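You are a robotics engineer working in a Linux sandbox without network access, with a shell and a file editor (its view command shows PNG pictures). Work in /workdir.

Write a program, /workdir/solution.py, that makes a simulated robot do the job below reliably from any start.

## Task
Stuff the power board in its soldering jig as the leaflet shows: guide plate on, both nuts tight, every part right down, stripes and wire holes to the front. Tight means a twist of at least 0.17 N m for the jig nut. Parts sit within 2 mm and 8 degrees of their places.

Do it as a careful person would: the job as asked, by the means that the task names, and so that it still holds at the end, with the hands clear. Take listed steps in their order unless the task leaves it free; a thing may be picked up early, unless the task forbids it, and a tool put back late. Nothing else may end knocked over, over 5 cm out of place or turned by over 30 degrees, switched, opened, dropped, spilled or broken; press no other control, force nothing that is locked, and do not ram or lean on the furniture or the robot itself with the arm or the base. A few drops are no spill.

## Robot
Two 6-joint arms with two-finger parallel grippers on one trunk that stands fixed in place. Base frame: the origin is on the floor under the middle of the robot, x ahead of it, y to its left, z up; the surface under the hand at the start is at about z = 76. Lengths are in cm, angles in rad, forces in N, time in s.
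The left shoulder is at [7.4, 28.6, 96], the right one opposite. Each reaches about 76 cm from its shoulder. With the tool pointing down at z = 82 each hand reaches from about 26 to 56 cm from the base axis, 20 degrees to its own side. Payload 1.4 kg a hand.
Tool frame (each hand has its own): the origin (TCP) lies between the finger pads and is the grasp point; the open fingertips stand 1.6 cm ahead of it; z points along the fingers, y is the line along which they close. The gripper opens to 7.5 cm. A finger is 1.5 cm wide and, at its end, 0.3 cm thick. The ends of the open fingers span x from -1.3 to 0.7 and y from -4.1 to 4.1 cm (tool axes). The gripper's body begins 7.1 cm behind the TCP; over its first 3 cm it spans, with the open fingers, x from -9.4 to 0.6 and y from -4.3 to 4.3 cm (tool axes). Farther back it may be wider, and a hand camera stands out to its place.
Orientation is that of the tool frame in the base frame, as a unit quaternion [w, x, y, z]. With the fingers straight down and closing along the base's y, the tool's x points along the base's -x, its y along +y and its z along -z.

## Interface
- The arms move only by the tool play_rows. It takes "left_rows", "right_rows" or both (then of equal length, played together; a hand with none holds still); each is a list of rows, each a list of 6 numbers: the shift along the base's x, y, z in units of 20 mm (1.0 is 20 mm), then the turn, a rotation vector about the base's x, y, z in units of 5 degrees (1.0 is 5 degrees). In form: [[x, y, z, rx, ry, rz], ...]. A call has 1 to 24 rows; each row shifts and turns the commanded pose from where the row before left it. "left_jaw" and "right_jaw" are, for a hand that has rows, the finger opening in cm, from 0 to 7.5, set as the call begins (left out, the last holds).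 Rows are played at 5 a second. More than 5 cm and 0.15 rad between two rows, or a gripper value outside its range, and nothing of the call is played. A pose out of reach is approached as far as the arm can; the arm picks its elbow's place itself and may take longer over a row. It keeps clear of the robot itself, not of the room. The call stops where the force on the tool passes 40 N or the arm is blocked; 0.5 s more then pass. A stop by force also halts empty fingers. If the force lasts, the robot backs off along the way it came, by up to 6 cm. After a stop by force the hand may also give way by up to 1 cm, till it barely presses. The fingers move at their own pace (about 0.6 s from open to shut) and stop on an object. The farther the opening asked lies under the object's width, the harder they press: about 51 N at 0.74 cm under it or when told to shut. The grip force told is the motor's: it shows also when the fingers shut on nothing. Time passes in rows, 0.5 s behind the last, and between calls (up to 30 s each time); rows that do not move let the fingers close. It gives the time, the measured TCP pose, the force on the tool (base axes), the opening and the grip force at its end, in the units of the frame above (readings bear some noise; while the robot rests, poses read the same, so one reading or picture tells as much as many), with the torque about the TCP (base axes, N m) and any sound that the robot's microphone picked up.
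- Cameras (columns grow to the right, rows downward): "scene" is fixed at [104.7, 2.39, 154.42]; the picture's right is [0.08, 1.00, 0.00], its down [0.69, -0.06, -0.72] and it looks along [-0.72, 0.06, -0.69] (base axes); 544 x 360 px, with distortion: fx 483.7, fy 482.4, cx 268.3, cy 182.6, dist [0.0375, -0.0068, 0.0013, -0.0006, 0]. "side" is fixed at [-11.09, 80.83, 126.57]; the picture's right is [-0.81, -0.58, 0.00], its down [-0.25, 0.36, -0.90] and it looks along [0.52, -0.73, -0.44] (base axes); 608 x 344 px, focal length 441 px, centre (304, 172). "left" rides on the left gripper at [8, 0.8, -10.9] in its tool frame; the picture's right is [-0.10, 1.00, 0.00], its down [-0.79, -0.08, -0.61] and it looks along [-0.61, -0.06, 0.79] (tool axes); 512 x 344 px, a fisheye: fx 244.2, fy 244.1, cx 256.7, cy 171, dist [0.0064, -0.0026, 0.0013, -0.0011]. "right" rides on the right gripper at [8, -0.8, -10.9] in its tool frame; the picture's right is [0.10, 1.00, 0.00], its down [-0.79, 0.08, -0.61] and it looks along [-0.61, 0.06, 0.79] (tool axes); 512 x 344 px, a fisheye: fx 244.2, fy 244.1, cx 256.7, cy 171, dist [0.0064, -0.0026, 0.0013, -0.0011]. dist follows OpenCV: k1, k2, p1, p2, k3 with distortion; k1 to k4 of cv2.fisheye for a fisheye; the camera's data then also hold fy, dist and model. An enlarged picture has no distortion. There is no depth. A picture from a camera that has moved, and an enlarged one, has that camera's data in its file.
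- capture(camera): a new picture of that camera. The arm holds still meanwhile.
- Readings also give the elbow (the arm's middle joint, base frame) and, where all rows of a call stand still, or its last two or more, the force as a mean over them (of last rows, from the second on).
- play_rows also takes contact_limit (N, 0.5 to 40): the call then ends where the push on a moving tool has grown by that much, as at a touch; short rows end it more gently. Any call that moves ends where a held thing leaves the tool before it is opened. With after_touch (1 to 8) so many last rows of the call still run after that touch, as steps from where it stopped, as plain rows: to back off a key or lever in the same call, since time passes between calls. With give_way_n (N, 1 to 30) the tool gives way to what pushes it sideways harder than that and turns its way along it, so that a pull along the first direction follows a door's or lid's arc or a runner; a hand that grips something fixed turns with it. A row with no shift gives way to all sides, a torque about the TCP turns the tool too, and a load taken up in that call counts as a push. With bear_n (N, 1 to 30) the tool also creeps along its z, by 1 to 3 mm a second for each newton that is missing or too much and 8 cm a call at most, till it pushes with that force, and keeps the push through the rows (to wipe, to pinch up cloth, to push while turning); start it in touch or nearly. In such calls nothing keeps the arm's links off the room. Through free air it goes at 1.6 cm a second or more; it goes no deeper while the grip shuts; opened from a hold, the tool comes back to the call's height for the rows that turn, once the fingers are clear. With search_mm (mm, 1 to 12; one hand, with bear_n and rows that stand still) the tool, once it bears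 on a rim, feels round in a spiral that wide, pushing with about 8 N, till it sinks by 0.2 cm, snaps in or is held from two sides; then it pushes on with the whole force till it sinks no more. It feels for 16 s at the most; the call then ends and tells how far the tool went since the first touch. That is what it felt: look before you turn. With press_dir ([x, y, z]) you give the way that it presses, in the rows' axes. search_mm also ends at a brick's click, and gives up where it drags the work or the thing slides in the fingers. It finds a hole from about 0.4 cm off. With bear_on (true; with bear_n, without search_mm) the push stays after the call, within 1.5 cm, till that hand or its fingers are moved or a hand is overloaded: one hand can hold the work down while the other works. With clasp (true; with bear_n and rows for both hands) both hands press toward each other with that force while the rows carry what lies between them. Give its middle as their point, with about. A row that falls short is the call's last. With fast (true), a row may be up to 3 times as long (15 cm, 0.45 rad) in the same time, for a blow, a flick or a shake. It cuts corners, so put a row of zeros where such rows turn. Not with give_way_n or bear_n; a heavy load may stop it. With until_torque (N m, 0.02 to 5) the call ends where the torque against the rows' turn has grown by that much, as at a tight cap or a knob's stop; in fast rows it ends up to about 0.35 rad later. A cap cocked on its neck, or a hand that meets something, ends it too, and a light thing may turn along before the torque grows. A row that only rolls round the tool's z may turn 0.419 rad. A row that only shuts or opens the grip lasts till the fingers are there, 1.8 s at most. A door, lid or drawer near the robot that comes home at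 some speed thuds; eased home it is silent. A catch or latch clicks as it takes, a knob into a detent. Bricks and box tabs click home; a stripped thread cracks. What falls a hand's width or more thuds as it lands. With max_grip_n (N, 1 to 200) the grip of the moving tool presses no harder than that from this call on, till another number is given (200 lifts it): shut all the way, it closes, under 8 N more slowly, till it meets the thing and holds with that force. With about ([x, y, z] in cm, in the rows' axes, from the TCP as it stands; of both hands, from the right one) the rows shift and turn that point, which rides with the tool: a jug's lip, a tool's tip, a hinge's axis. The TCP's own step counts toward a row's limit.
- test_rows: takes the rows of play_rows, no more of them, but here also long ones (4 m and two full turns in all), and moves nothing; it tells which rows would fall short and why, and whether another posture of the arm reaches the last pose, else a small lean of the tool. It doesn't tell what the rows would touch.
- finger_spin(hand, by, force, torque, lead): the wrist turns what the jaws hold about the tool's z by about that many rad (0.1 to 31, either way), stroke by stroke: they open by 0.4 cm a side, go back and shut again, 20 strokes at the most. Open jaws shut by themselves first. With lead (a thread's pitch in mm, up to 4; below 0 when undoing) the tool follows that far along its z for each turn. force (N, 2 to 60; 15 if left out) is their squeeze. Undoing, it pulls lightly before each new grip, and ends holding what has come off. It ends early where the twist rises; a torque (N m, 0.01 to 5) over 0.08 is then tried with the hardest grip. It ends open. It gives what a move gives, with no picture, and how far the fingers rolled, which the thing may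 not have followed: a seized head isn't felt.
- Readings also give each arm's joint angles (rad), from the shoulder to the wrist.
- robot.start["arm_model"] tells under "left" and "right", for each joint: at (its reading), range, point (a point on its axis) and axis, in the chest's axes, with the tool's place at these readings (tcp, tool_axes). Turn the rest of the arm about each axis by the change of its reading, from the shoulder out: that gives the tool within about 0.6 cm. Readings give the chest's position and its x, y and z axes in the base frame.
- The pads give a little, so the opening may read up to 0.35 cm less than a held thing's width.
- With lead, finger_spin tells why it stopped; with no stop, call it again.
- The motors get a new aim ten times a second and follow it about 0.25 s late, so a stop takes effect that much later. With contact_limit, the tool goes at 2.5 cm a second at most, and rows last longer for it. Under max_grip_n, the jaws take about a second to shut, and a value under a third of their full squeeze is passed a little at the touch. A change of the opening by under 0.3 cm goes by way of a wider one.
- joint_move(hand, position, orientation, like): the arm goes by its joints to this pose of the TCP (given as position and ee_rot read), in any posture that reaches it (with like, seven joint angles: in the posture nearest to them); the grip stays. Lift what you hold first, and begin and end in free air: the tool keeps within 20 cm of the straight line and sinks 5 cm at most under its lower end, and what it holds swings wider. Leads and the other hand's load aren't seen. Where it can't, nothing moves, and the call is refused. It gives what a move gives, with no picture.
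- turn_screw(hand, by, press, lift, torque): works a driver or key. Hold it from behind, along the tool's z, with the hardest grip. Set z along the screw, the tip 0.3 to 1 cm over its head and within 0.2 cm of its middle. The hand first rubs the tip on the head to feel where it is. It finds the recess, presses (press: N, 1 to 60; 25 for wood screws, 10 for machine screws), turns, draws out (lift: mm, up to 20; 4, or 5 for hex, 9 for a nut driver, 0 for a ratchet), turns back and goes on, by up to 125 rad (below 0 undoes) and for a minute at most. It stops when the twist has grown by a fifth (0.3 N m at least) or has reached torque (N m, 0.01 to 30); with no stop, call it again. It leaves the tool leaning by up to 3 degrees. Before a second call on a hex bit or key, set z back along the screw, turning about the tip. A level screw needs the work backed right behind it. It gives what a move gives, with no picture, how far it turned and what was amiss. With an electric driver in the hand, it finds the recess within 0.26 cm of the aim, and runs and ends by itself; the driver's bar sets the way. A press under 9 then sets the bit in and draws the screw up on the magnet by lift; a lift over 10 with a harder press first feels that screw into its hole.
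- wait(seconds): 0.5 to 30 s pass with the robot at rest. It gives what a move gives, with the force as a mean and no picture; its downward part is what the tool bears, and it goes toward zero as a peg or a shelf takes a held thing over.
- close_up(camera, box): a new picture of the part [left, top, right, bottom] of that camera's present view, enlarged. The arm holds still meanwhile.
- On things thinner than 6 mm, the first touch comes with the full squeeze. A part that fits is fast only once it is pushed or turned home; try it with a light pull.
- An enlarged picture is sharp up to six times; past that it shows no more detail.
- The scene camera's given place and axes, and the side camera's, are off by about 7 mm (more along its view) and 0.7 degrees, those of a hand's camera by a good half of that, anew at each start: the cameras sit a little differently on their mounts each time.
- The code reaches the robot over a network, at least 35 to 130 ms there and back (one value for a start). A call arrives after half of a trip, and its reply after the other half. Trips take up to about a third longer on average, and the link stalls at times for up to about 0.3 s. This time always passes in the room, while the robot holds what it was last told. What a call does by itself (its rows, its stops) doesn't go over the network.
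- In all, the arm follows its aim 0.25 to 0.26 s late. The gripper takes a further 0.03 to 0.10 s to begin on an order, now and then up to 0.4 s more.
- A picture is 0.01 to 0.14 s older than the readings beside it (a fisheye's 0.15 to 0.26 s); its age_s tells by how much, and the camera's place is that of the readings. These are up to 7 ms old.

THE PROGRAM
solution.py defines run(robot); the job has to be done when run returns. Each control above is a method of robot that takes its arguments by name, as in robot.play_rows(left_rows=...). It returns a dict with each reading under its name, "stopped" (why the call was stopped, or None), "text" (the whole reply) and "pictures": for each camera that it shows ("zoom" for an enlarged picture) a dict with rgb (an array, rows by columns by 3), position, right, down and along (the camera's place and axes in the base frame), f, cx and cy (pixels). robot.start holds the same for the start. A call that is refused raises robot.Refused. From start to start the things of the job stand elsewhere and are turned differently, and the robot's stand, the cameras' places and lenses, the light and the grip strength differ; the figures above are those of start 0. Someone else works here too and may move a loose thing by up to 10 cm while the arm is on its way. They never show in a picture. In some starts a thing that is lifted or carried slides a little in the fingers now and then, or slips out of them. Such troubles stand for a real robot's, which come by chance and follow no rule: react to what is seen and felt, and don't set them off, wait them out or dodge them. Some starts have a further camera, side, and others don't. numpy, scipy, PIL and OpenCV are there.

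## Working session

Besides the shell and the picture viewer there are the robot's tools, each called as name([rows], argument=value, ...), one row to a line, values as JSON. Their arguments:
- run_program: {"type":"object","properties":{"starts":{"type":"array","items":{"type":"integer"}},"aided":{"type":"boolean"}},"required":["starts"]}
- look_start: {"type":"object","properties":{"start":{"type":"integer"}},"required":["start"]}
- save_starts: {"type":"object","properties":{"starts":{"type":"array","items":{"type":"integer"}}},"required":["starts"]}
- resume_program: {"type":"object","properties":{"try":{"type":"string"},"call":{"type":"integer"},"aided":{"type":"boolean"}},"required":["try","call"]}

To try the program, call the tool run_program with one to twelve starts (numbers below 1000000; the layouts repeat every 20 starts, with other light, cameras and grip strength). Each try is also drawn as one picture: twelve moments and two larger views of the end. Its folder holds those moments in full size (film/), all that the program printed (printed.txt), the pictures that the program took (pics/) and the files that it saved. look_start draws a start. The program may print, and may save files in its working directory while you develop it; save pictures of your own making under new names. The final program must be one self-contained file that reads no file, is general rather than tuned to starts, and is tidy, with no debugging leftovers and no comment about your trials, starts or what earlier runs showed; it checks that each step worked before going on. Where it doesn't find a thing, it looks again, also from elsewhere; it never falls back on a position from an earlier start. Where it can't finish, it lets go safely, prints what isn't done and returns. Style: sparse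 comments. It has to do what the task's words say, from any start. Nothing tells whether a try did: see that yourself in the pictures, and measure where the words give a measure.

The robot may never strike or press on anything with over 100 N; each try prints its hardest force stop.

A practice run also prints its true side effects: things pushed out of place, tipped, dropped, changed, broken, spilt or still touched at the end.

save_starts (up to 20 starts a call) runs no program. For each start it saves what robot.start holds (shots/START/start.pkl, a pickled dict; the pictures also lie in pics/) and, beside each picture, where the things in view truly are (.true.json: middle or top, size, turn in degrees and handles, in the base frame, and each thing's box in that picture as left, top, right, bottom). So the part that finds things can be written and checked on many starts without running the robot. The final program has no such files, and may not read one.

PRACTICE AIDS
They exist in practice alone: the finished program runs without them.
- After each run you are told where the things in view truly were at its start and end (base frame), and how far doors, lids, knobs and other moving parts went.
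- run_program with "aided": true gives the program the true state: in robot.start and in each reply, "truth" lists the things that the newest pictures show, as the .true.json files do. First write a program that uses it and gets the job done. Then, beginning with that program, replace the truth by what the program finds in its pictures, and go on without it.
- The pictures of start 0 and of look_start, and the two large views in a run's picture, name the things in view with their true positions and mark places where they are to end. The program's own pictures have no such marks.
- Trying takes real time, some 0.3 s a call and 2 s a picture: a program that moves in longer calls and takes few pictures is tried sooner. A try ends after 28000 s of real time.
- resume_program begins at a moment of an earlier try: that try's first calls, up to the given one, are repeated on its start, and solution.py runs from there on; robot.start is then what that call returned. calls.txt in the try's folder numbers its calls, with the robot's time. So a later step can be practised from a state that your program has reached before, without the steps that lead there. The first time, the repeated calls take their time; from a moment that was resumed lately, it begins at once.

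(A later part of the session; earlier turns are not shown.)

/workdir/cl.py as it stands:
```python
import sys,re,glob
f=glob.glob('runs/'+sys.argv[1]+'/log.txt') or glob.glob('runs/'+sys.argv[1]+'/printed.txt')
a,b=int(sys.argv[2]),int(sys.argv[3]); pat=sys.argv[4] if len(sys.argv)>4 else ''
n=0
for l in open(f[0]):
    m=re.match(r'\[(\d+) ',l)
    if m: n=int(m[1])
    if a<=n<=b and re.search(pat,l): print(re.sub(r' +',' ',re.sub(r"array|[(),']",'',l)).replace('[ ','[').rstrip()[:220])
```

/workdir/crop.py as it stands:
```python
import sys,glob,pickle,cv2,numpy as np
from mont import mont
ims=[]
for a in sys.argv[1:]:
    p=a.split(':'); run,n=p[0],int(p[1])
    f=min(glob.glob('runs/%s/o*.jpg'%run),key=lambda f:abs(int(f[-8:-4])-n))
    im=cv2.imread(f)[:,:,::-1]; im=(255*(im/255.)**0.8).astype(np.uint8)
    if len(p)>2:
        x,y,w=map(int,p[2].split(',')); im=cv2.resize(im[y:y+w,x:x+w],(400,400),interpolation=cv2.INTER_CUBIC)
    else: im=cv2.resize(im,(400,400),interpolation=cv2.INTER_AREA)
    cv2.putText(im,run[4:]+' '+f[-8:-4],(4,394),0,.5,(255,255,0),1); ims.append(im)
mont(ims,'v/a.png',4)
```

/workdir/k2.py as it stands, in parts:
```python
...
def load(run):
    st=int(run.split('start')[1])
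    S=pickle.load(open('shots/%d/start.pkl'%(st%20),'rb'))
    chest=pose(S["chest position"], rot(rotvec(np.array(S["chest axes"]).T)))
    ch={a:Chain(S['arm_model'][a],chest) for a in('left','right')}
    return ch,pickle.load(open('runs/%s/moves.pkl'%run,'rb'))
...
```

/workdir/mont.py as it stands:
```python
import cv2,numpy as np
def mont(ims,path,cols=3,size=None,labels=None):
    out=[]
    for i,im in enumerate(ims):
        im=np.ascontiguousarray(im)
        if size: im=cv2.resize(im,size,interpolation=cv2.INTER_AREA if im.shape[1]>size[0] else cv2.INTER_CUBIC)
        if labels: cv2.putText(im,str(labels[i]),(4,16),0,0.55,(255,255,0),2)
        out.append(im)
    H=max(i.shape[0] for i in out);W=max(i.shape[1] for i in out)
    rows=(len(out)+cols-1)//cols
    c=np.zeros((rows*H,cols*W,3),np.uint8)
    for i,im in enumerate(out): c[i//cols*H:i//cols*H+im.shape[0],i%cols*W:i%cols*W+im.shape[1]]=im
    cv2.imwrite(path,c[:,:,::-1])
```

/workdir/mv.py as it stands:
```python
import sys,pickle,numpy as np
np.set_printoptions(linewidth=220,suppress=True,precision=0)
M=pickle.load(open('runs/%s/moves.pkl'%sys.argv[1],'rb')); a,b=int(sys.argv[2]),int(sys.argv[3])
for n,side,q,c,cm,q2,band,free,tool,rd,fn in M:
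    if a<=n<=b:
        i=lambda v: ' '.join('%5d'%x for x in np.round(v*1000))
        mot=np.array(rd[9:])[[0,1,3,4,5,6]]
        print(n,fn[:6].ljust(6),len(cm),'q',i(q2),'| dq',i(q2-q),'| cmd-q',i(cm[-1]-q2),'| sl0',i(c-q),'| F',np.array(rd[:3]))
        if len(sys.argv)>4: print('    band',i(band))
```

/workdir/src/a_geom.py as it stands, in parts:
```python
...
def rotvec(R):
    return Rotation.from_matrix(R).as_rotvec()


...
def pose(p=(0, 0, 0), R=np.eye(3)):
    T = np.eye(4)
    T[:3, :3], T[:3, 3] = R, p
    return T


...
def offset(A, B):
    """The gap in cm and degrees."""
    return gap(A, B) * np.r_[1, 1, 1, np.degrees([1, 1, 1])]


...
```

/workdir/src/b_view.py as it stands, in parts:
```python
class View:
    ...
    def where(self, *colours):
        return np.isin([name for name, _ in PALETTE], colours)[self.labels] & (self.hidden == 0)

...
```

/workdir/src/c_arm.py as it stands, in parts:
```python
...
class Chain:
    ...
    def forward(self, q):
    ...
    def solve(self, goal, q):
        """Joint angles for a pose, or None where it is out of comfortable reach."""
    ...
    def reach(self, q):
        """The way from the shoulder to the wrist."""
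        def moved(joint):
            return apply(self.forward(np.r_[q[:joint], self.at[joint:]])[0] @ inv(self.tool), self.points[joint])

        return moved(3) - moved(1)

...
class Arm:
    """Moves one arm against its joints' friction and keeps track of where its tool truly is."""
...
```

```bash
cd /workdir && cat > k5.py <<'E'
from k2 import *
runs=[d.split('/')[1] for d in sorted(glob.glob('runs/02[56]_*/moves.pkl'))]
runs=[r for r in runs if r not in('025_start12','025_start4')]
DATA=[]
for run in runs:
    ch,M=load(run); log=open('runs/%s/log.txt'%run).read().split('\n')
    stops={int(l[1:].split()[0]) for l in log if 'CALL' in l and 'stopped' in l}
    for side in ch:
        K=ch[side]; L=[]
        for m in M:
            n,s,q,c,cm,q2,band,free=m[:8]
            if s!=side: continue
            A=K.forward(c)[0]; B=K.forward(cm[-1])[0]
            L.append(dict(n=n,q=q,q2=q2,c=c,dp=B[:3,3]-A[:3,3],dR=B[:3,:3]@A[:3,:3].T,free=free,stop=n in stops,fn=m[-1],cm=cm[-1],rows=len(cm),reach=0.1+norm(K.reach(q2)[:2])/44.5))
        DATA.append((run,K,L))
def ik(K,T,q):
    for _ in range(8):
        F,J=K.forward(q); e=np.r_[T[:3,3]-F[:3,3],rotvec(T[:3,:3]@F[:3,:3].T)]
        if norm(e)<1e-3: break
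        d=np.linalg.solve(J,e); q=q+d*min(1,0.3/np.abs(d).max())
    return q
def sim(a=0.01,b=0.012,clip=2,reset=None,q0=1e-6,gate=None,ga=0.0,gs=0.0):
    out=[]
    for run,K,L in DATA:
        cmd=L[0]['c'].copy(); fr=Arm.BAND.copy(); V=np.array([np.diag([0.01,0.12*x])**2 for x in Arm.BAND])
        for m in L:
            band=fr*np.r_[1,m['reach'],1,1,1,1]
            if m['stop']: cmd=m['q2'].copy(); V[:,0,0]+=band**2; continue
            A=K.forward(cmd)[0]; cmd=ik(K,pose(A[:3,3]+m['dp'],m['dR']@A[:3,:3]),m['cm'])
            tr=m['q2']-m['q']; V[:,0,0]+=(norm(tr)*a)**2+q0
            if m['fn']=='grip': V[:,0,0]+=gs**2
            if not m['free']: continue
            sl=cmd-m['q2']; way=np.sign(m['cm']-m['q2']); ran=tr*way>0.003
            inn=sl-way*band
            out.append(np.r_[np.where(ran,inn,np.nan),norm(tr)])
            if reset and (np.abs(sl)[1:3]>band[1:3]+reset).any(): cmd=m['q2'].copy(); V[:,0,0]+=band**2; continue
            H=np.c_[np.ones(6),way*band/fr]; PH=np.einsum('jab,jb->ja',V,H)
            S=(PH*H).sum(1)+(2.2*Arm.SCATTER)**2+(b*tr)**2
            if gate: S=np.maximum(S,(inn/gate)**2)
            g=PH*(ran/S)[:,None]; mid,w=g.T*inn
            V-=g[:,:,None]*PH[:,None]; V[:,1,1]+=(0.01*Arm.BAND)**2
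            fr=np.clip(fr+w,0.7*Arm.BAND,1.4*Arm.BAND)
            cmd=m['q2']+np.clip(sl-mid,-clip*band,clip*band)
    o=np.abs(np.array(out)); s=o[:,6]<0.3; o=o[:,:6]*1000
    return 'small',np.nanmean(o[s],0),np.nanpercentile(o[s],97,0),'big',np.nanmean(o[~s],0),np.nanpercentile(o[~s],97,0)
if __name__=='__main__':
    for k in [dict(gs=0.003),dict(gs=0.003,clip=99,reset=0.07),dict(a=0.004,clip=99,reset=0.07,gs=0.002),dict(a=0.004,b=0.005,clip=99,reset=0.07),dict(a=0.002,b=0.005,clip=99,reset=0.07),dict(a=0.004,b=0.005,clip=99,reset=0.07,gate=2),dict(a=0.004,b=0.01,clip=3,reset=0.07,gate=3,q0=4e-6)]:
        print(k); print('   ',*sim(**k),flush=True)
E
time python k5.py
```

```text
{'gs': 0.003}
    small [2.8 5.  7.7 6.4 4.3 3.2] [ 8.1 17.2 24.7 19.2 14.8 10.5] big [3.6 7.5 9.8 8.4 5.4 5.3] [ 9.5 21.4 31.4 23.6 17.  17. ]
{'gs': 0.003, 'clip': 99, 'reset': 0.07}
    small [2.8 5.  8.  6.7 4.4 3.2] [ 8.1 17.3 26.3 20.8 15.5 10.4] big [3.7 7.5 9.9 8.7 5.4 5.3] [ 9.8 21.4 34.6 29.  17.2 17.5]
{'a': 0.004, 'clip': 99, 'reset': 0.07, 'gs': 0.002}
    small [2.7 5.  7.8 6.6 4.2 3.2] [ 8.1 17.3 24.8 20.5 14.8 10.3] big [3.5 7.  9.7 8.4 4.9 5. ] [ 9.5 21.3 30.3 25.9 14.6 15.6]
{'a': 0.004, 'b': 0.005, 'clip': 99, 'reset': 0.07}
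    small [2.7 5.  7.8 6.6 4.3 3.2] [ 7.8 17.3 25.8 20.1 15.2 10.2] big [3.5 7.1 9.7 8.3 4.9 5. ] [ 9.5 20.3 30.4 25.  14.8 16.7]
{'a': 0.002, 'b': 0.005, 'clip': 99, 'reset': 0.07}
    small [2.7 5.  7.8 6.5 4.2 3.3] [ 7.8 17.  25.3 21.  15.2  9.7] big [3.5 6.9 9.6 8.2 4.7 4.7] [ 9.4 19.9 30.6 23.7 13.9 15.1]
{'a': 0.004, 'b': 0.005, 'clip': 99, 'reset': 0.07, 'gate': 2}
    small [2.8 4.9 7.9 6.9 4.3 3.2] [ 8.  17.  27.9 23.4 16.1  9.5] big [ 3.6  7.1 10.1  8.5  4.9  4.9] [ 9.6 20.5 34.3 26.3 14.9 15.8]
{'a': 0.004, 'b': 0.01, 'clip': 3, 'reset': 0.07, 'gate': 3, 'q0': 4e-06}
    small [2.8 5.  8.  6.6 4.3 3.3] [ 8.2 17.4 26.8 21.1 15.6  9.1] big [3.5 7.1 9.8 8.2 5.1 5. ] [ 9.3 21.  30.4 24.7 15.3 15.8]
real	1m6.026s
user	1m5.977s
sys	0m0.160s
```

```bash
cd /workdir && python cl.py 026_start21 475 584 'creep|lower_in|load|observe|sunk|dip|sight|grip|bear' | cut -c1-130 | head -90; tail -c 0 /dev/null
```

```text
[475 744s] observe right [0.05 0.12 0.09 0.15 -0.18 0.22] 279
[475 744s] sunkfit three-way terminal [0.01 -0.11 0.09 0.02 0. -0.01] 1.00 96
[478 756s] observe left [-0.04 0.11 -0.19 0.22 0.24 0.05] 150
[478 756s] sight_small relay [[18.41 -4.05 -0.05 0. 0. 0.61]]
[480 757s] observe left [-0.03 0. -0.04 0.07 0.04 -0.07] 127
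[480 757s] sight_small relay [[18.4 -4.1 -0. 0. 0. 0.95]]
[482 761s] grip 0 1.91 57.8
[484 763s] load relay True [0. 0.14 0.38 -0.77 -0.14 0.05] 0.68 25
[486 766s] load relay True [-0. -0.03 0.01 0.08 0.01 -0.03] 1.00 34
[486 766s] observe left [-0.06 -0.02 -0.01 0.01 0.03 -0.08] 298
[490 770s] load relay False [0. 0.05 -0.03 0.08 -0.03 0.03] 1.00 34
[490 770s] observe left [-0.1 -0.01 -0.14 -0.02 0.27 0.02] 173
[491 772s] dip np.float640.28040241466304217
[492 774s] creep [-0.04 0.14 0.07 0.21 -0.38 0.1 ] F [-2.5 1.1 1.8]
[493 776s] creep [0.09 0.11 0.06 -0.53 0.43 0.09] F [0.7 -1.1 -0.5]
[494 778s] bear 2 F [-4.1 2.9 1.6] Tz 0.01 None
[495 780s] creep [-0.09 -0.08 0.44 -0.24 0.24 -0.22] F [-5. 1.8 10.2]
[496 780s] load relay False NOT SEEN 0.68 19
[496 780s] observe left [0.14 -0.05 0.13 -0.02 -0.31 -0.02] 145
[496 780s] lower_in np.False_ 12 False
[499 783s] load relay True [0. 0.03 -0.02 0.11 -0.05 0.07] 0.94 32
[499 783s] observe left [-0.11 -0.01 -0.04 -0.01 0.16 -0.06] 301
[501 785s] load relay False [0. 0.03 -0.02 0.07 -0.03 0.03] 1.00 34
[501 785s] observe left [-0.1 -0.02 -0.13 0.04 0.24 -0.07] 164
[502 787s] creep [0.04 0.11 0.09 0.33 -0.34 -0.05] F [-3.1 0.8 3.3]
[503 789s] creep [0.19 0.26 0.06 -0.01 0.47 -0.23] F [0.5 -2.5 0.2]
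[504 791s] bear 2 F [-3.2 1.2 0.8] Tz -0.1 None
[505 793s] creep [-0.16 -0.03 0.42 -0.08 -0.08 0.05] F [-7.1 1.7 10.4]
[506 793s] load relay False NOT SEEN 0.71 20
[506 793s] observe left [0.14 -0.12 0.12 -0.22 -0.31 0.04] 145
[506 793s] lower_in np.False_ 9 False
[509 796s] load relay True [-0. -0.06 0.03 -0.02 0.01 -0.03] 1.00 34
[509 796s] observe left [-0.14 -0. -0.1 -0.01 0.25 -0. ] 300
[514 801s] load relay False [0. 0. -0. -0.03 -0. 0. ] 1.00 34
[514 801s] observe left [-0.1 -0.06 -0.12 0.04 0.22 -0.13] 174
[515 802s] dip np.float640.29573147104151865
[516 804s] creep [-0.06 -0.01 0.1 -0.02 -0.27 -0.03] F [-2.3 0. 2.9]
[517 806s] creep [0.14 -0.04 0.03 -0.77 0.31 -0.12] F [-0.1 -2.6 -0.9]
[518 808s] bear 2 F [-4.1 1.8 2.5] Tz 0.04 None
[519 810s] creep [-0.12 -0.17 0.46 -0.41 -0.06 -0.31] F [-2.7 1. 11.9]
[520 810s] load relay False NOT SEEN 0.69 20
[520 810s] observe left [0.09 -0.08 0.1 -0.1 -0.21 -0.07] 145
[520 810s] lower_in np.False_ 13 False
[523 813s] load relay True [0. -0.16 0.09 -0.16 -0. -0.01] 0.91 31
[523 813s] observe left [-0.07 0.02 -0.03 0.02 0.14 0.01] 293
[525 815s] load relay False [0. 0.15 -0.08 0.07 -0.03 0.03] 0.97 33
[525 815s] observe left [-0.04 0.01 -0.08 0.05 0.12 0. ] 169
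[526 817s] dip np.float640.2565707285994119
[527 818s] creep [-0.03 0.23 0.1 0.21 -0.42 0.08] F [-3. 1.3 1.8]
[528 821s] creep [0.14 0.28 0.06 -0.35 0.3 -0.2 ] F [1.8 -1.8 -0.2]
[529 823s] bear 2 F [-4.4 1.9 2. ] Tz 0.0 None
[530 824s] creep [-0.14 0.06 0.47 -0.27 -0.24 -0.29] F [-5. 2. 11.1]
[531 824s] load relay False [-0. -0.2 0.09 -0.27 -0.07 0.08] 0.82 23
[531 824s] observe left [0.13 -0.1 0.12 -0.12 -0.3 -0.08] 144
[531 824s] lower_in np.False_ 10 False
[534 828s] load relay True [0. 0.14 -0.06 0.07 0.03 -0.03] 0.88 30
[534 828s] observe left [0.06 -0.04 -0.05 0.05 -0.1 -0.05] 315
[536 830s] load relay False [0. -0.03 0.02 -0.13 0.07 -0.08] 0.94 32
[536 830s] observe left [-0.15 0.01 -0.15 0.02 0.34 0.05] 217
[537 831s] dip np.float640.21267616253083865
[538 832s] dip np.float640.21509043207090706
[539 834s] creep [-0.12 -0.07 0.18 -1.27 -0.46 0.25] F [-4.7 1.9 3.1]
[540 836s] creep [0.1 -0.14 0.06 -0.74 0.13 0.38] F [-2.6 -2.3 0.7]
[541 838s] bear 2 F [5.3 -2.1 -0.1] Tz -0.1 None
[542 840s] creep [-0.14 0. 0.52 -0.1 0.01 -0.12] F [-6.4 2.3 10.4]
[543 840s] load relay False NOT SEEN 0.68 19
[543 840s] observe left [0.04 -0.1 0.1 -0.2 -0.16 -0. ] 143
[543 840s] lower_in np.False_ 11 True
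[546 843s] load relay True [0. 0.04 -0.02 0.07 0.01 -0.03] 0.97 33
[546 843s] observe left [-0.01 0.04 -0.02 0.06 0.03 0.04] 307
[548 845s] load relay False [0. 0.07 -0.04 0.08 -0.05 0.06] 0.91 31
[548 845s] observe left [-0.12 -0.03 -0.12 0.03 0.25 -0.08] 164
[549 847s] creep [-0.09 -0.09 0.16 -0.06 -0.21 0.15] F [-3.2 1. 4.6]
[550 850s] creep [0.15 -0.16 0.04 -0.92 0.26 -0.05] F [-0.6 -2.7 2.1]
[551 852s] bear 2 F [-5.2 1.6 2.7] Tz 0.05 None
[552 854s] creep [-0.13 -0.3 0.51 -0.87 -0.24 -0.22] F [-6.2 2.7 11.6]
[553 854s] load relay False NOT SEEN 0.68 19
[553 854s] observe left [0.05 -0.09 0.06 -0.06 -0.14 -0.12] 147
[553 854s] lower_in np.False_ 9 False
[556 857s] load relay True [0. -0.12 0.06 -0.01 -0.08 0.1 ] 0.79 27
[556 857s] observe left [-0.09 0.05 -0.03 0.06 0.14 -0.01] 292
[559 860s] load relay False [0. 0.09 -0.05 0.07 0.04 -0.05] 1.00 34
[559 860s] observe left [0.01 -0.05 -0.02 -0.02 0.01 -0.07] 174
[561 861s] load relay False [-0. 0.04 -0.02 0.12 0.03 -0.03] 1.00 34
[561 861s] observe left [-0.05 0.02 -0.05 0.01 0.14 0.02] 170
[562 863s] dip np.float640.3489455092953886
[563 865s] creep [0.03 0.17 0.12 0.47 -0.57 -0.45] F [-1.9 0.2 2.5]
[564 867s] creep [0.1 0.48 0.03 0.45 0.26 -0.62] F [1.3 -2.9 -0.2]
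[565 869s] bear 2 F [-3. 2.5 1.8] Tz -0.16 None
[566 871s] creep [-0.15 0.18 0.46 0.37 -0.36 0.12] F [-4.4 0.6 11. ]
```

```bash
cd /workdir && python cl.py 026_start20 378 456 'creep|lower_in|load|observe|sunk|dip|sight|grip|bear' | cut -c1-130 | head -80; grep -h sunkfit runs/026*/log.txt | sed 's/  */ /g' | cut -c1-100
```

```text
[378 654s] observe right [-0.08 -0.06 -0.1 -0.09 0.21 0.03] 305
[381 665s] sight_small three-way terminal [[25.02 -8.82 0.21 0. 0. 1.05]]
[383 666s] sight_small three-way terminal [[24.93 -8.79 0.2 0. 0. 0.61]]
[388 673s] grip 0 2.28 50.3
[390 675s] load three-way terminal True [-0.01 -0.06 0.17 0.19 -0.04 0.12] 0.98 82
[392 678s] load three-way terminal True [-0. -0.1 0.05 -0.52 -0.03 0.05] 0.90 65
[392 678s] observe left [-0.05 0.04 -0.03 0.1 0.15 -0.02] 418
[398 684s] load three-way terminal False [0. 0.02 -0. -0.18 -0.08 0.05] 1.00 72
[398 684s] observe left [-0.12 0.02 -0.17 0.13 0.29 -0.09] 327
[399 686s] dip np.float640.20626578421022934
[400 687s] dip np.float640.2546336983667583
[401 688s] creep [-0.13 -0.18 0.3 -0.4 0.07 0.22] F [-5.6 3.7 5.3]
[402 691s] creep [0.08 0.05 0.11 -0.5 0.61 0.31] F [-1.5 -0.5 2. ]
[403 693s] bear 2 F [-5.9 2.3 5.6] Tz 0.08 None
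[404 695s] creep [-0.2 -0.15 0.84 -0.29 0.59 0.21] F [-7.2 4.4 15. ]
[404 695s] lower_in False 14 False
[407 698s] load three-way terminal True [0. -0.02 0.01 -0.17 -0.01 -0.03] 0.93 67
[407 698s] observe left [-0.12 0. -0.06 -0. 0.16 -0.02] 418
[409 700s] load three-way terminal False [0. 0.04 -0.02 -0.14 0.04 -0.04] 0.96 69
[409 700s] observe left [0.01 -0. -0.04 0.02 0.06 -0.01] 329
[410 702s] dip np.float640.24761640410878094
[411 703s] creep [0. 0.13 0.32 0.33 -0.62 0.27] F [-4.7 2.7 5.3]
[412 704s] creep [0.05 0.12 0.26 0.29 -0.79 0.36] F [-4.4 2.3 5.9]
[413 707s] creep [0.09 -0.02 0.05 -0.62 0.06 0.52] F [-0.8 -1.8 0.9]
[414 709s] bear 2 F [-6.4 2.9 5.7] Tz 0.12 None
[415 711s] creep [-0.17 -0.13 0.88 -0.35 0.13 0.33] F [-6.1 3.8 14.4]
[415 711s] lower_in False 10 False
[418 714s] load three-way terminal True [0. 0.02 -0.01 -0.06 0.1 -0.08] 0.88 63
[418 714s] observe left [-0.03 -0.01 0.02 -0.11 0.03 0.03] 417
[420 716s] load three-way terminal False [0. -0. -0. -0.18 0.04 -0.05] 0.96 70
[420 716s] observe left [-0.11 -0.02 -0.14 0.16 0.26 -0.21] 352
[421 718s] dip np.float640.40805757015064437
[422 719s] creep [0.02 0.04 0.3 -0.16 -0.14 -0.14] F [-2.9 1.4 4.4]
[423 720s] creep [0.02 0.04 0.3 -0.16 -0.14 -0.14] F [-5.2 2.4 5.6]
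[424 722s] creep [-0.02 -0.04 0.26 -0.26 -0.08 -0.14] F [-3.2 1.9 7.6]
[425 724s] creep [0.08 -0.17 0.03 -1.21 0.65 -0.22] F [-1.2 -2.6 2.2]
[426 726s] bear 2 F [-7.1 1.6 6.7] Tz 0.07 None
[427 728s] creep [-0.09 -0.12 0.81 -0.15 0.14 -0.11] F [-7.8 4.1 13.8]
[427 728s] lower_in False 11 False
[430 731s] load three-way terminal True [-0. 0.03 -0.01 0.14 0.06 -0.04] 0.90 65
[430 731s] observe left [-0.14 0.07 -0.1 0.13 0.24 -0.01] 403
[432 733s] load three-way terminal False [0. -0.03 0.01 -0.1 0.02 -0.02] 0.93 67
[432 733s] observe left [0.01 -0.08 -0.02 0.01 0.03 -0.17] 348
[433 735s] dip np.float640.47250158764174266
[434 736s] dip np.float640.2726401569725123
[435 738s] creep [0.08 0.3 0.27 0.58 -0.25 -0.23] F [-3.3 2. 5.2]
[436 739s] creep [0.09 0.25 0.2 0.43 -0.28 -0.28] F [-2.4 1.3 5.3]
[437 742s] creep [0.14 0.21 0.05 -0.28 0.66 -0.46] F [1. -3.6 1.1]
[438 744s] bear 2 F [-5.8 2.1 5.5] Tz -0.1 None
[439 745s] creep [-0.13 0.01 0.87 0.13 0.39 -0.04] F [-8. 3.6 14.2]
[439 745s] lower_in False 11 False
[442 748s] load three-way terminal True [-0.01 -0.02 0.01 0.02 0.06 0.02] 1.00 72
[442 748s] observe left [0.08 0.04 0.01 0.08 -0.16 0.1 ] 414
[444 750s] load three-way terminal False [-0. -0.02 0.01 0.06 -0. 0.07] 0.94 68
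[444 750s] observe left [-0.13 -0.04 -0.09 0. 0.24 -0.1 ] 333
[446 752s] load three-way terminal False [0. 0. -0. 0.05 0.07 -0.02] 0.96 69
[446 752s] observe left [-0.03 -0. -0.03 0. 0.06 -0.04] 340
[447 753s] dip np.float640.4517643415595227
[448 755s] creep [-0.01 -0.08 0.38 -0.71 -0.3 0.06] F [-7.2 3.8 3.9]
[449 756s] creep [-0.03 -0.11 0.26 -0.89 -0.28 0.07] F [-4.9 2.8 4.5]
[450 759s] creep [0.09 -0.27 0.12 -0.5 0.55 0.22] F [-2.2 -1.3 0.3]
[451 761s] bear 2 F [4.9 -3.2 -0.9] Tz -0.08 None
[452 762s] creep [-0.13 -0.24 0.27 -0.76 -0.03 0.03] F [-5.3 2.7 8.8]
[452 762s] lower_in np.True_ 12 True
[454 764s] grip 3.08 3.09 0.2
[456 766s] observe left [0. -0.07 0.07 -0.14 -0.05 -0.07] 382
[456 766s] sunkfit three-way terminal [-0.04 -0.07 0.09 0.03 -0.01 -0.73] 0.97 93
[373 642s] sunkfit two-way terminal [-0. 0.01 -0.04 0.02 -0. -0.4 ] 0.89 68
[456 766s] sunkfit three-way terminal [-0.04 -0.07 0.09 0.03 -0.01 -0.73] 0.97 93
[486 807s] sunkfit three-way terminal [ 0.04 -0.16 0.14 0.02 0. 0.4 ] 1.00 96
[507 838s] sunkfit three-way terminal [ 0.02 -0.13 0.12 0.02 0. 0.1 ] 1.00 96
[531 877s] sunkfit relay [ 0.06 0. 0.02 0.03 0. -0.89] 0.96 52
[564 925s] sunkfit relay [-0.04 -0.17 0.11 0.02 0. -0.29] 0.87 48
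[590 964s] sunkfit relay [ 0.04 -0.09 0.09 0.02 0. 1.06] 0.96 43
[615 999s] sunkfit relay [ 0.05 -0.16 0.15 0.02 0. 0.01] 1.00 49
[647 1039s] sunkfit small capacitor [ 0.03 -0.04 0.09 0. 0. 1.51] 0.91 60
[675 1077s] sunkfit small capacitor [ 0.01 -0.04 0.11 0. -0. 1.08] 0.94 62
[705 1122s] sunkfit film capacitor [ 0.06 -0.05 0.05 0.04 0. -0.11] 1.00 60
[730 1156s] sunkfit film capacitor [-0.08 -0.08 0.08 0.01 0.02 1.25] 0.91 49
[758 1198s] sunkfit ring choke [ 0.06 -0.17 0.13 -0. -0. 0.05] 0.76 29
[797 1258s] sunkfit large capacitor [ 0.04 0.02 0.07 0.02 -0.01 0.71] 0.89 63
[820 1292s] sunkfit large capacitor False 0.55 36
[822 1294s] sunkfit large capacitor [ 0.19 0.01 0.12 0.01 0.04 -0.55] 0.70 46
[400 642s] sunkfit two-way terminal [-0.01 0.02 -0.03 0.02 0. -0.75] 0.97 74
[422 673s] sunkfit three-way terminal [-0.04 -0.1 0.08 0.02 -0.01 -0.58] 0.96 92
[454 714s] sunkfit three-way terminal [-0.05 -0.13 0.1 0.03 -0. -0. ] 0.98 94
[475 744s] sunkfit three-way terminal [ 0.01 -0.11 0.09 0.02 0. -0.01] 1.00 96
[584 892s] sunkfit relay [-0.02 -0.06 0.07 0.04 0. -0.64] 0.97 56
[606 925s] sunkfit relay [-0.03 -0.1 0.09 0.02 0.01 -0.35] 0.87 48
[634 965s] sunkfit relay [ 0.03 -0.12 0.1 0.02 0. 0.48] 0.91 53
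[660 999s] sunkfit relay [ 0.02 -0.13 0.12 0.02 0. 0.38] 1.00 58
[727 1081s] sunkfit small capacitor [-0. -0.11 0.14 0.01 0. 3.74] 0.89 59
[752 1115s] sunkfit small capacitor [ 0.03 -0.1 0.15 0.01 -0. 0.8 ] 0.85 56
[778 1155s] sunkfit film capacitor [-0.02 -0.07 0.06 0.04 -0. -0.6 ] 0.98 57
[820 1213s] sunkfit film capacitor False 0.58 32
[822 1215s] sunkfit film capacitor [-0.04 -0.1 0.07 0.02 -0. -1.85] 0.88 51
[846 1251s] sunkfit ring choke [ 0.06 -0.13 0.13 -0. 0. -0.3 ] 0.89 34
[880 1300s] sunkfit transformer [-0.15 -0.16 -0.1 0.12 0.03 -0.22] 1.00 108
[914 1348s] sunkfit large capacitor [ 0.02 -0.1 0.11 0.03 -0.01 -0.51] 0.75 54
[936 1379s] sunkfit large capacitor [ 0.02 -0.12 0.1 0.02 0. -0.17] 0.97 70
```

```bash
cd /workdir && grep -h TRIAL runs/025_*/log.txt | sed 's/^\[[^]]*\] TRIAL //' | awk '{k=$5" big"$7" push"$9; n[k]++; if($11==0) s[k]++} END{for(k in n) print k, s[k]"/"n[k]}' | sort; grep TRIAL runs/025_*/log.txt | grep "ty -1" | grep -v "stage 0" | sed 's/runs.025_//; s/log.txt:\[//; s/ [0-9]*s\] TRIAL//; s/calls [0-9]*//' | cut -c1-200
```

```text
-1 big0 push3 17/39
-1 big1 push2 29/39
-1 big1 push3 27/36
-1 big1 push4.5 23/34
1 big0 push3 18/32
1 big1 push2 18/25
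1 big1 push3 17/31
1 big1 push4.5 18/27
start0/119 two-way left 12 ty -1 big 1 push 3 stage 9  rise 0.25 yaw 0.1 | ho  0.21  0.27  1.61 | di  0.05 -0.18  0.56 | pu -0.16 -0.25  0.53 | ri  0.01 -0.29  0.64 | se  0.07 -0.12  0.64 | wi  0.13 -
start0/150 two-way left 12 ty -1 big 0 push 3 stage 9  rise 0.15 yaw -0.1 | ho  0.03  0.12  1.56 | di  0.13  0.24  0.66 | pu -0.03  0.27  0.65 | ri -0.19  0.06  0.69 | se -0.18  0.01  0.59 | wi  0.02 
start0/180 two-way left 12 ty -1 big 1 push 2 stage 9  rise 0.25 yaw 0.3 | ho  0.17  0.31  1.62 | di  0.04 -0.09  0.66 | pu -0.08 -0.08  0.65 | ri -0.16 -0.22  0.64 | se -0.13 -0.17  0.65 | wi -0.03 -
start0/202 two-way left 12 ty -1 big 1 push 4.5 stage 9  rise 0.25 yaw -0.0 | ho -0.04  0.12  1.50 | di  0.16  0.33  0.63 | pu -0.22 -0.62  0.43 | ri -0.01 -0.54  0.67 | se -0.02 -0.57  0.61 | wi  0.0
start0/226 two-way left 12 ty -1 big 1 push 3 stage 9  rise 0.25 yaw -0.0 | ho -0.01  0.27  1.53 | di  0.02 -0.05  0.65 | pu -0.04 -0.11  0.64 | ri -0.09 -0.31  0.64 | se -0.10 -0.33  0.53 | wi  0.01 
start0/254 two-way left 12 ty -1 big 0 push 3 stage 9  rise 0.15 yaw 0.3 | ho  0.04  0.11  1.54 | di  0.14  0.13  0.63 | pu -0.04  0.06  0.61 | ri -0.11 -0.19  0.65 | se -0.11 -0.18  0.62 | wi -0.06 -
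start0/296 small_c right 24 ty -1 big 1 push 3 stage 9  rise 0.20 yaw 0.8 | ho  0.10  0.04  1.76 | di  0.59  0.58  1.32 | pu -0.34 -0.19  0.84 | ri -0.41 -0.24  0.73 | se -0.38 -0.27  0.63 | wi -0.32 
start0/335 small_c right 24 ty -1 big 0 push 3 stage 9  rise 0.12 yaw -0.1 | ho  0.08  0.01  1.49 | di  0.44  0.41  0.87 | pu -0.48 -0.19  0.62 | ri -0.55 -0.20  0.58 | se -0.52 -0.21  0.48 | wi -0.43
start0/378 small_c right 24 ty -1 big 1 push 4.5 stage 9  rise 0.20 yaw 0.7 | ho -0.14 -0.11  1.28 | di  0.42  0.51  0.79 | pu -0.59 -0.43  0.38 | ri -0.46 -0.25  0.60 | se -0.48 -0.27  0.50 | wi -0.3
start0/572 large_c right 33 ty -1 big 0 push 3 stage 1  rise 0.18 yaw 0.2 | ho -0.01  0.18  1.61 | di  0.50  0.69  1.16 | pu -0.55 -0.14  0.71 | ri -0.64 -0.39  0.59 | se -0.54 -0.29  0.47 | wi  0.05 
start10/301 film_ca left 33 ty -1 big 0 push 3 stage 9  rise 0.13 yaw 0.0 | ho  0.10  0.12  1.28 | di  0.21  0.40  0.64 | pu -0.18 -0.18  0.55 | ri -0.13 -0.18  0.33 | se -0.15 -0.22  0.21 | wi  0.06 
start13/202 small_c right 24 ty -1 big 1 push 3 stage 9  rise 0.20 yaw 0.1 | ho  0.09  0.13  1.47 | di  0.39  0.46  0.81 | pu -0.51 -0.14  0.46 | ri -0.53 -0.20  0.58 | se -0.52 -0.22  0.48 | wi -0.44
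start13/225 small_c right 24 ty -1 big 0 push 3 stage 9  rise 0.12 yaw 0.3 | ho  0.08  0.06  1.32 | di  0.12  0.12  0.57 | pu -0.50 -0.31  0.40 | ri -0.44 -0.35  0.55 | se -0.36 -0.26  0.49 | wi -0.34
start13/303 small_c right 24 ty -1 big 1 push 3 stage 9  rise 0.20 yaw 0.3 | ho  0.05  0.04  1.49 | di  0.39  0.42  0.80 | pu -0.23 -0.16  0.60 | ri -0.36 -0.29  0.61 | se -0.39 -0.31  0.41 | wi -0.34
start13/338 small_c right 24 ty -1 big 0 push 3 stage 9  rise 0.12 yaw 0.3 | ho  0.05  0.08  1.53 | di  0.24  0.29  0.88 | pu -0.57 -0.27  0.66 | ri -0.48 -0.27  0.60 | se -0.48 -0.27  0.45 | wi -0.29
start13/512 large_c right 33 ty -1 big 0 push 3 stage 9  rise 0.18 yaw -0.2 | ho  0.05  0.15  1.53 | di  0.44  0.55  1.38 | pu -1.56 -0.48  0.85 | ri -1.19 -0.20  0.98 | se -1.10 -0.17  0.98 | wi -0.6
start13/569 large_c right 33 ty -1 big 1 push 4.5 stage 9  rise 0.30 yaw 0.0 | ho  0.04  0.08  1.39 | di  0.31  0.36  0.97 | pu -0.67 -0.51  0.53 | ri -0.62 -0.40  0.72 | se -0.46 -0.23  0.56 | wi -0.
start13/582 large_c right 33 ty -1 big 1 push 4.5 stage 9  rise 0.30 yaw -0.0 | ho  0.23  0.10  1.48 | di  0.56  0.45  1.05 | pu -0.69 -0.53  0.49 | ri -0.60 -0.47  0.68 | se -0.49 -0.35  0.53 | wi -0
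start15/558 ring_ch right 48 ty -1 big 0 push 3 stage 9  rise 0.17 yaw -0.2 | ho  0.23  0.11  1.68 | di  0.65  0.47  1.35 | pu -1.47 -0.21  0.87 | ri -1.05 -0.03  0.96 | se -0.71  0.16  1.00 | wi -0.2
start15/566 ring_ch right 48 ty -1 big 0 push 3 stage 9  rise 0.17 yaw -0.6 | ho  0.11  0.11  1.45 | di  0.82  0.74  1.83 | pu -1.45 -0.26  0.95 | ri -0.93 -0.07  1.04 | se -0.54  0.18  1.08
start15/576 ring_ch right 48 ty -1 big 1 push 2 stage 9  rise 0.29 yaw -0.4 | ho  0.12  0.15  1.45 | di  0.73  0.64  1.43 | pu -0.49 -0.16  0.64 | ri -0.52 -0.16  0.60 | se -0.47 -0.13  0.59 | wi -0.3
start15/586 ring_ch right 48 ty -1 big 1 push 2 stage 9  rise 0.29 yaw -0.3 | ho  0.08  0.20  1.68 | di  0.25  0.36  0.73 | pu -0.47 -0.06  0.51 | ri -0.41 -0.19  0.57 | se -0.33 -0.13  0.61 | wi -0.1
start15/596 ring_ch right 48 ty -1 big 1 push 4.5 stage 9  rise 0.29 yaw -0.2 | ho  0.03 -0.05  1.34 | di  0.39  0.33  0.86 | pu -0.71 -0.09  0.41 | ri -0.52 -0.14  0.59 | se -0.12  0.17  0.56 | wi -0
start15/608 ring_ch right 48 ty -1 big 1 push 4.5 stage 9  rise 0.29 yaw -0.2 | ho  0.17  0.14  1.57 | di  0.55  0.46  0.87 | pu -0.63 -0.07  0.46 | ri -0.51 -0.15  0.58 | se -0.52 -0.19  0.40 | wi -0
start15/622 ring_ch right 48 ty -1 big 1 push 3 stage 9  rise 0.29 yaw -0.1 | ho  0.07 -0.06  1.46 | di  0.62  0.43  1.16 | pu -0.61 -0.19  0.53 | ri -0.49 -0.23  0.55 | se -0.47 -0.23  0.55 | wi -0.3
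start15/634 ring_ch right 48 ty -1 big 1 push 3 stage 9  rise 0.29 yaw -0.3 | ho  0.15  0.19  1.67 | di  0.58  0.54  1.45 | pu -1.45 -0.15  0.88 | ri -0.54 -0.25  0.58 | se -0.54 -0.25  0.58 | wi -0.5
start15/646 ring_ch right 48 ty -1 big 0 push 3 stage 9  rise 0.17 yaw -0.1 | ho -0.05  0.09  1.49 | di  0.32  0.37  0.97 | pu -0.64 -0.26  0.50 | ri -0.61 -0.31  0.56 | se -0.20  0.03  0.52 | wi -0.3
start15/658 ring_ch right 48 ty -1 big 0 push 3 stage 9  rise 0.17 yaw -0.1 | ho  0.11  0.01  1.62 | di  0.98  0.77  1.93 | pu -1.46 -0.35  0.94 | ri -0.99 -0.09  0.98 | se -0.46  0.16  0.54 | wi -0.3
start3/410 ring_ch right 45 ty -1 big 1 push 2 stage 9  rise 0.29 yaw 0.1 | ho  0.06 -0.01  1.19 | di  0.58  0.42  0.79 | pu -0.43 -0.23  0.37 | ri -0.41  0.08  0.63 | se -0.27  0.22  0.54 | wi -0.29 
start3/450 ring_ch right 45 ty -1 big 1 push 4.5 stage 9  rise 0.29 yaw 0.9 | ho  0.20  0.22  1.79 | di  0.79  0.68  1.66 | pu -2.18 -0.20  0.93 | ri -0.48 -0.26  0.66 | se -0.38 -0.22  0.64 | wi -0.2
start3/484 ring_ch right 45 ty -1 big 0 push 3 stage 2  rise 0.17 yaw -0.0 | ho  0.16  0.10  1.54 | di  0.37  0.29  0.75 | pu -0.61 -0.25  0.46 | ri -0.49 -0.35  0.58 | se -0.08  0.11  0.57 | wi -0.24
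start3/496 ring_ch right 45 ty -1 big 0 push 3 stage 9  rise 0.17 yaw 0.2 | ho  0.05 -0.04  1.32 | di  0.45  0.31  1.03 | pu -1.55 -0.09  0.76 | ri -0.82 -0.10  0.89 | se -0.36  0.04  0.54 | wi -0.43 
start3/508 ring_ch right 45 ty -1 big 1 push 2 stage 9  rise 0.29 yaw 0.0 | ho -0.00  0.10  1.70 | di  0.13  0.20  0.75 | pu -0.52 -0.14  0.53 | ri -0.52 -0.34  0.59 | se -0.52 -0.34  0.46 | wi -0.32 
start3/518 ring_ch right 45 ty -1 big 1 push 2 stage 9  rise 0.29 yaw 0.2 | ho -0.09 -0.00  1.50 | di  0.49  0.45  1.40 | pu -0.54 -0.26  0.75 | ri -0.52 -0.32  0.64 | se -0.24 -0.01  0.38 | wi -0.32 
start5/237 small_c right 24 ty -1 big 0 push 3 stage 9  rise 0.12 yaw -0.2 | ho  0.09  0.08  1.83 | di  0.41  0.45  1.15 | pu -0.66 -0.01  0.72 | ri -0.48 -0.18  0.64 | se -0.44 -0.20  0.54 | wi -0.37
start5/401 large_c right 33 ty -1 big 0 push 3 stage 9  rise 0.18 yaw 0.2 | ho  0.18  0.03  1.62 | di  0.53  0.44  1.12 | pu -0.65 -0.40  0.61 | ri -0.63 -0.38  0.63 | se -0.39 -0.14  0.65 | wi -0.26 
start5/495 large_c right 33 ty -1 big 1 push 3 stage 9  rise 0.30 yaw 0.4 | ho  0.19  0.08  1.43 | di  0.59  0.54  1.14 | pu -0.78 -0.27  0.52 | ri -0.77 -0.19  0.60 | se -0.50  0.02  0.56 | wi -0.40 
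start5/518 large_c right 33 ty -1 big 0 push 3 stage 9  rise 0.18 yaw 0.3 | ho  0.13  0.04  1.50 | di  0.32  0.28  0.83 | pu -0.77 -0.40  0.51 | ri -0.70 -0.40  0.52 | se -0.57 -0.26  0.46 | wi -0.17 
start6/243 relay left 39 ty -1 big 1 push 4.5 stage 9  rise 0.29 yaw -0.0 | ho -0.04  0.02  1.50 | di  0.22  0.49  0.74 | pu -0.51 -0.24  0.58 | ri -0.40  0.14  0.82 | se -0.40  0.15  0.73 | wi -0.35 
start6/286 relay left 39 ty -1 big 0 push 3 stage 9  rise 0.17 yaw 0.6 | ho  0.02 -0.00  1.43 | di  0.30  0.59  0.93 | pu -0.53  0.14  0.86 | ri -0.41  0.25  1.13 | se -0.15  0.71  1.02
start7/308 film_ca left 33 ty -1 big 0 push 3 stage 9  rise 0.13 yaw -0.3 | ho  0.17 -0.16  1.61 | di  0.31  0.38  0.77 | pu -1.15 -0.17  0.66 | ri -0.90 -0.15  0.63 | se -0.59  0.33  0.37 | wi -0.65 
start7/329 film_ca left 33 ty -1 big 1 push 2 stage 9  rise 0.22 yaw -0.1 | ho -0.05 -0.08  1.33 | di  0.17  0.41  0.75 | pu -0.72  0.11  0.75 | ri -0.65  0.06  0.68 | se -0.46  0.34  0.56 | wi -0.39 
start7/354 film_ca left 33 ty -1 big 1 push 4.5 stage 9  rise 0.22 yaw -0.3 | ho  0.02  0.02  1.39 | di  0.17  0.37  0.77 | pu -1.60 -0.02  0.69 | ri -1.19  0.12  0.66 | se -0.99  0.15  0.50 | wi -0.7
start7/385 film_ca left 33 ty -1 big 1 push 3 stage 9  rise 0.22 yaw -0.5 | ho  0.00  0.07  1.33 | di  0.28  0.41  0.59 | pu -1.05 -0.05  0.61 | ri -0.84  0.10  0.68 | se -0.67  0.23  0.50 | wi -0.49 
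start7/413 film_ca left 33 ty -1 big 0 push 3 stage 9  rise 0.13 yaw -0.3 | ho  0.18  0.08  1.54 | di  0.31  0.32  0.73 | pu -1.12 -0.18  0.67 | ri -0.91 -0.43  0.64 | se -0.52  0.19  0.57 | wi -0.55 
start7/448 film_ca left 33 ty -1 big 1 push 2 stage 9  rise 0.22 yaw -0.6 | ho  0.11  0.19  1.54 | di  0.31  0.33  0.75 | pu -0.57  0.04  0.67 | ri -0.43 -0.06  0.68 | se -0.34  0.32  0.50 | wi -0.36 
start9/224 small_c right 24 ty -1 big 0 push 3 stage 9  rise 0.12 yaw 0.2 | ho  0.07 -0.04  1.28 | di  0.54  0.48  1.18 | pu -0.41 -0.26  0.75 | ri -0.46 -0.27  0.64 | se -0.46 -0.26  0.54 | wi -0.42 
start9/253 small_c right 24 ty -1 big 1 push 2 stage 9  rise 0.20 yaw -0.2 | ho -0.01 -0.13  1.28 | di  0.54  0.58  1.05 | pu -0.48 -0.05  0.65 | ri -0.55 -0.13  0.64 | se -0.56 -0.15  0.54 | wi -0.46
start9/263 small_c right 24 ty -1 big 1 push 2 stage 9  rise 0.20 yaw 0.0 | ho  0.04  0.16  1.66 | di  0.42  0.59  0.99 | pu -0.46  0.03  0.62 | ri -0.54 -0.11  0.56 | se -0.54 -0.11  0.56 | wi -0.54 
start9/273 small_c right 24 ty -1 big 1 push 4.5 stage 9  rise 0.20 yaw 0.7 | ho -0.05  0.09  1.58 | di  0.28  0.42  0.78 | pu -0.61 -0.27  0.50 | ri -0.48 -0.26  0.53 | se -0.51 -0.28  0.43 | wi -0.2
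start9/296 small_c right 24 ty -1 big 1 push 4.5 stage 9  rise 0.20 yaw 0.5 | ho  0.06 -0.03  1.50 | di  0.43  0.40  0.83 | pu -0.63 -0.36  0.40 | ri -0.43 -0.26  0.56 | se -0.43 -0.28  0.51 | wi -0.3
start9/454 large_c right 36 ty -1 big 0 push 3 stage 9  rise 0.18 yaw 0.2 | ho  0.09  0.00  1.41 | di  0.50  0.44  0.97 | pu -0.61 -0.52  0.54 | ri -0.55 -0.48  0.64 | se -0.26 -0.19  0.54 | wi -0.23 
```

```bash
cd /workdir && python mv.py 026_start20 410 415; python mv.py 026_start20 435 439;  python mv.py 026_start20 448 452; python crop.py 026_start20:409:130,130,250 026_start20:444:130,130,250 026_start21:496:130,130,250 026_start21:490:130,130,250
```

```text
410 dip    3 q   532   241  2358  -149  1837   522 | dq     0     7     0    -4     0     0 | cmd-q     0    18     0     4     0     0 | sl0    -7    18    13   -12    14     4 | F [-3.  2.  2.]
411 creep  5 q   532   263  2358  -175  1832   527 | dq     0    22     0   -26    -5     5 | cmd-q     0    29     0   -20    -5     3 | sl0     0    18     0     4     0     0 | F [-5.  3.  5.]
412 creep  4 q   532   265  2358  -177  1830   530 | dq     0     2     0    -2    -2     3 | cmd-q     0    32     4    -6   -19    17 | sl0     0    29     0   -20    -5     3 | F [-4.  2.  6.]
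413 creep  9 q   532   260  2358  -151  1835   530 | dq     0    -5     0    26     5     0 | cmd-q    -8    14    15    71    49   -37 | sl0     0    32     4    -6   -19    17 | F [-1. -2.  1.]
414 follow 7 q   532   356  2110   203  1835   520 | dq     0    96  -247   354     0    -9 | cmd-q    -9    46     4    59    -9   -24 | sl0    -8    14    15    71    49   -37 | F [-6.  3.  6.]
415 creep  6 q   532   358  2110   203  1835   523 | dq     0     2     0     0     0     2 | cmd-q     0    73    17    -8   -21     4 | sl0    -9    46     4    59    -9   -24 | F [-6.  4. 14.]
435 creep  5 q   536   263  2363  -187  1839   525 | dq     0    22     0   -36     0     0 | cmd-q     0    25     0   -10    -6     4 | sl0     0    18     0     2     0     0 | F [-3.  2.  5.]
436 creep  4 q   536   265  2363  -187  1837   525 | dq     0     2     0     0    -2     0 | cmd-q     0    27     4    35   -20    20 | sl0     0    25     0   -10    -6     4 | F [-2.  1.  5.]
437 creep  9 q   536   260  2363  -165  1842   518 | dq     0    -5     0    22     5    -7 | cmd-q    -8    11    15    84    47   -29 | sl0     0    27     4    35   -20    20 | F [ 1. -4.  1.]
438 follow 7 q   536   351  2124   185  1842   520 | dq     0    91  -238   350     0     2 | cmd-q   -12    43     1    70   -14    17 | sl0    -8    11    15    84    47   -29 | F [-6.  2.  6.]
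439 creep  6 q   536   352  2124   185  1842   522 | dq     0     1    -1     0     0     2 | cmd-q     0    71    18    -3   -24     5 | sl0   -12    43     1    70   -14    17 | F [-8.  4. 14.]
448 creep  5 q   438   426  1955   396  1624   511 | dq     0    11     0     0    -9     4 | cmd-q     0    35     0   -25    -4     0 | sl0     0    24     0     0     0     0 | F [-7.  4.  4.]
449 creep  4 q   438   429  1955   396  1623   511 | dq     0     3     0     0    -1     0 | cmd-q     0    37     3   -20   -17     7 | sl0     0    35     0   -25    -4     0 | F [-5.  3.  4.]
450 creep  9 q   438   429  1955   396  1638   505 | dq     0     0     0     0    15    -5 | cmd-q   -14    14     2     3    77   -30 | sl0     0    37     3   -20   -17     7 | F [-2. -1.  0.]
451 follow 7 q   526   370  2117   185  1823   522 | dq    88   -59   162  -211   185    16 | cmd-q     3   -19    23   -24    53     9 | sl0   -14    14     2     3    77   -30 | F [ 5. -3. -1.]
452 creep  6 q   528   370  2120   181  1823   522 | dq     2     0     3    -4     0     0 | cmd-q    -2    57    14     8   -22     5 | sl0     3   -19    23   -24    53     9 | F [-5.  3.  9.]
```

View /workdir/v/a.png

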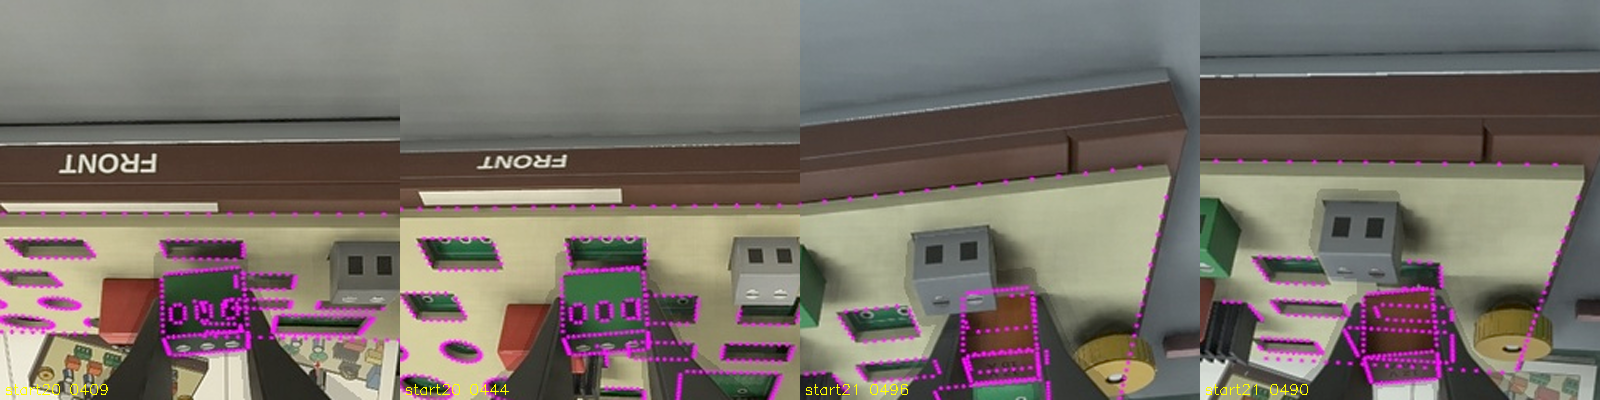

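```bash
cd /workdir && python cl.py 026_start20 326 346 'go|take|sight|TROUB|anchor'; python - <<'E'
import pickle,glob,numpy as np
exec(''.join(open(f).read() for f in sorted(glob.glob('/workdir/src/*.py'))))
np.set_printoptions(precision=2,suppress=True,linewidth=200)
for f in sorted(glob.glob('runs/026_start20/d03[34]*.pkl'))+sorted(glob.glob('runs/026_start20/d009[0-2]*.pkl')):
    d=pickle.load(open(f,'rb'))
    for T,s in d['marks']:
        o=offset(d['plate'],inv(d['world'])@T)
        if s>0.65 and (abs(o[0]-18)<1 and abs(o[1]-6)<1 or o[1]<-15): print(f,o,s)
E
python crop.py 026_start20:339 026_start20:341 026_start20:343 026_start20:91
```

```text
[326 568s] go left [45.69 22.22 84.97] miss [0.27 -0.03 -0.07 -0.1 -0.62 -0. ]
[326 568s] take_stock 0
[327 572s] go left [28.79 10.78 81.8 ] miss [0.18 -0.25 0.13 -0.99 -0.58 0.05]
[328 572s] anchor False
[328 572s] sight_small two-way terminal []
[329 574s] go left [28.79 10.78 80.4 ] miss [0.04 -0.06 0.12 -0.26 0.25 -0.09]
[330 574s] anchor False
[330 574s] sight_small two-way terminal []
[330 574s] TROUBLE a two-way terminal isnt where it was
[331 576s] go left [31. 18. 91.] miss [-0.11 0.12 0.1 -0.23 0.22 -0.44]
[332 576s] anchor True
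[333 579s] go left [38. 13. 90.] miss [0.1 -0.15 0.32 -0.11 -0.73 0.09]
[334 579s] anchor True
[335 583s] go left [40. 3. 91.] miss [0.07 0.21 0.18 0.05 -0.2 0.24]
[336 583s] anchor True
[337 586s] go left [44. 10. 90.5] miss [-0.21 -0.49 -0.09 0.04 -0.21 -0.52]
[338 586s] anchor True
[339 589s] go left [44. 18. 92.] miss [-0.24 -0.17 -0.5 0.19 1.05 -0.46]
[340 589s] anchor True
[341 593s] go left [26. 44. 95.] miss [0.62 0.1 -0.4 -0.29 -0.35 -0.28]
[342 598s] go right [40. -3. 91.] miss [0.15 -0.25 -0.71 -0.27 -0.12 -0.33]
[343 598s] anchor True
[343 598s] take_stock [relay [18.47 -4.08 -0.13] two-w [18.43 -8.76 0.01] three [24.83 -8.72 -0.03] relay [24.89 -4.07 -0.14] film [24.83 0.69 0.05] trans [18.1 6.37 1.06]]
[344 604s] go right [26. -44. 95.] miss [0.14 0.33 -1.14 0.74 -0.33 0.53]
[345 609s] go left [38.16 -8.67 82.99] miss [0.32 0.04 0.78 0.46 -1.28 1.04]
[346 609s] anchor True
[346 609s] sight_small two-way terminal [[18.5 -8.79 -0.01 0. 0. -0.18]]
runs/026_start20/d0343.pkl [18.1   6.37  1.06  0.03 -0.04 90.73] 0.7094594594594594
runs/026_start20/d0092.pkl [ -1.46 -17.12  -1.18  -0.     0.     0.49] 0.6666666666666666
```

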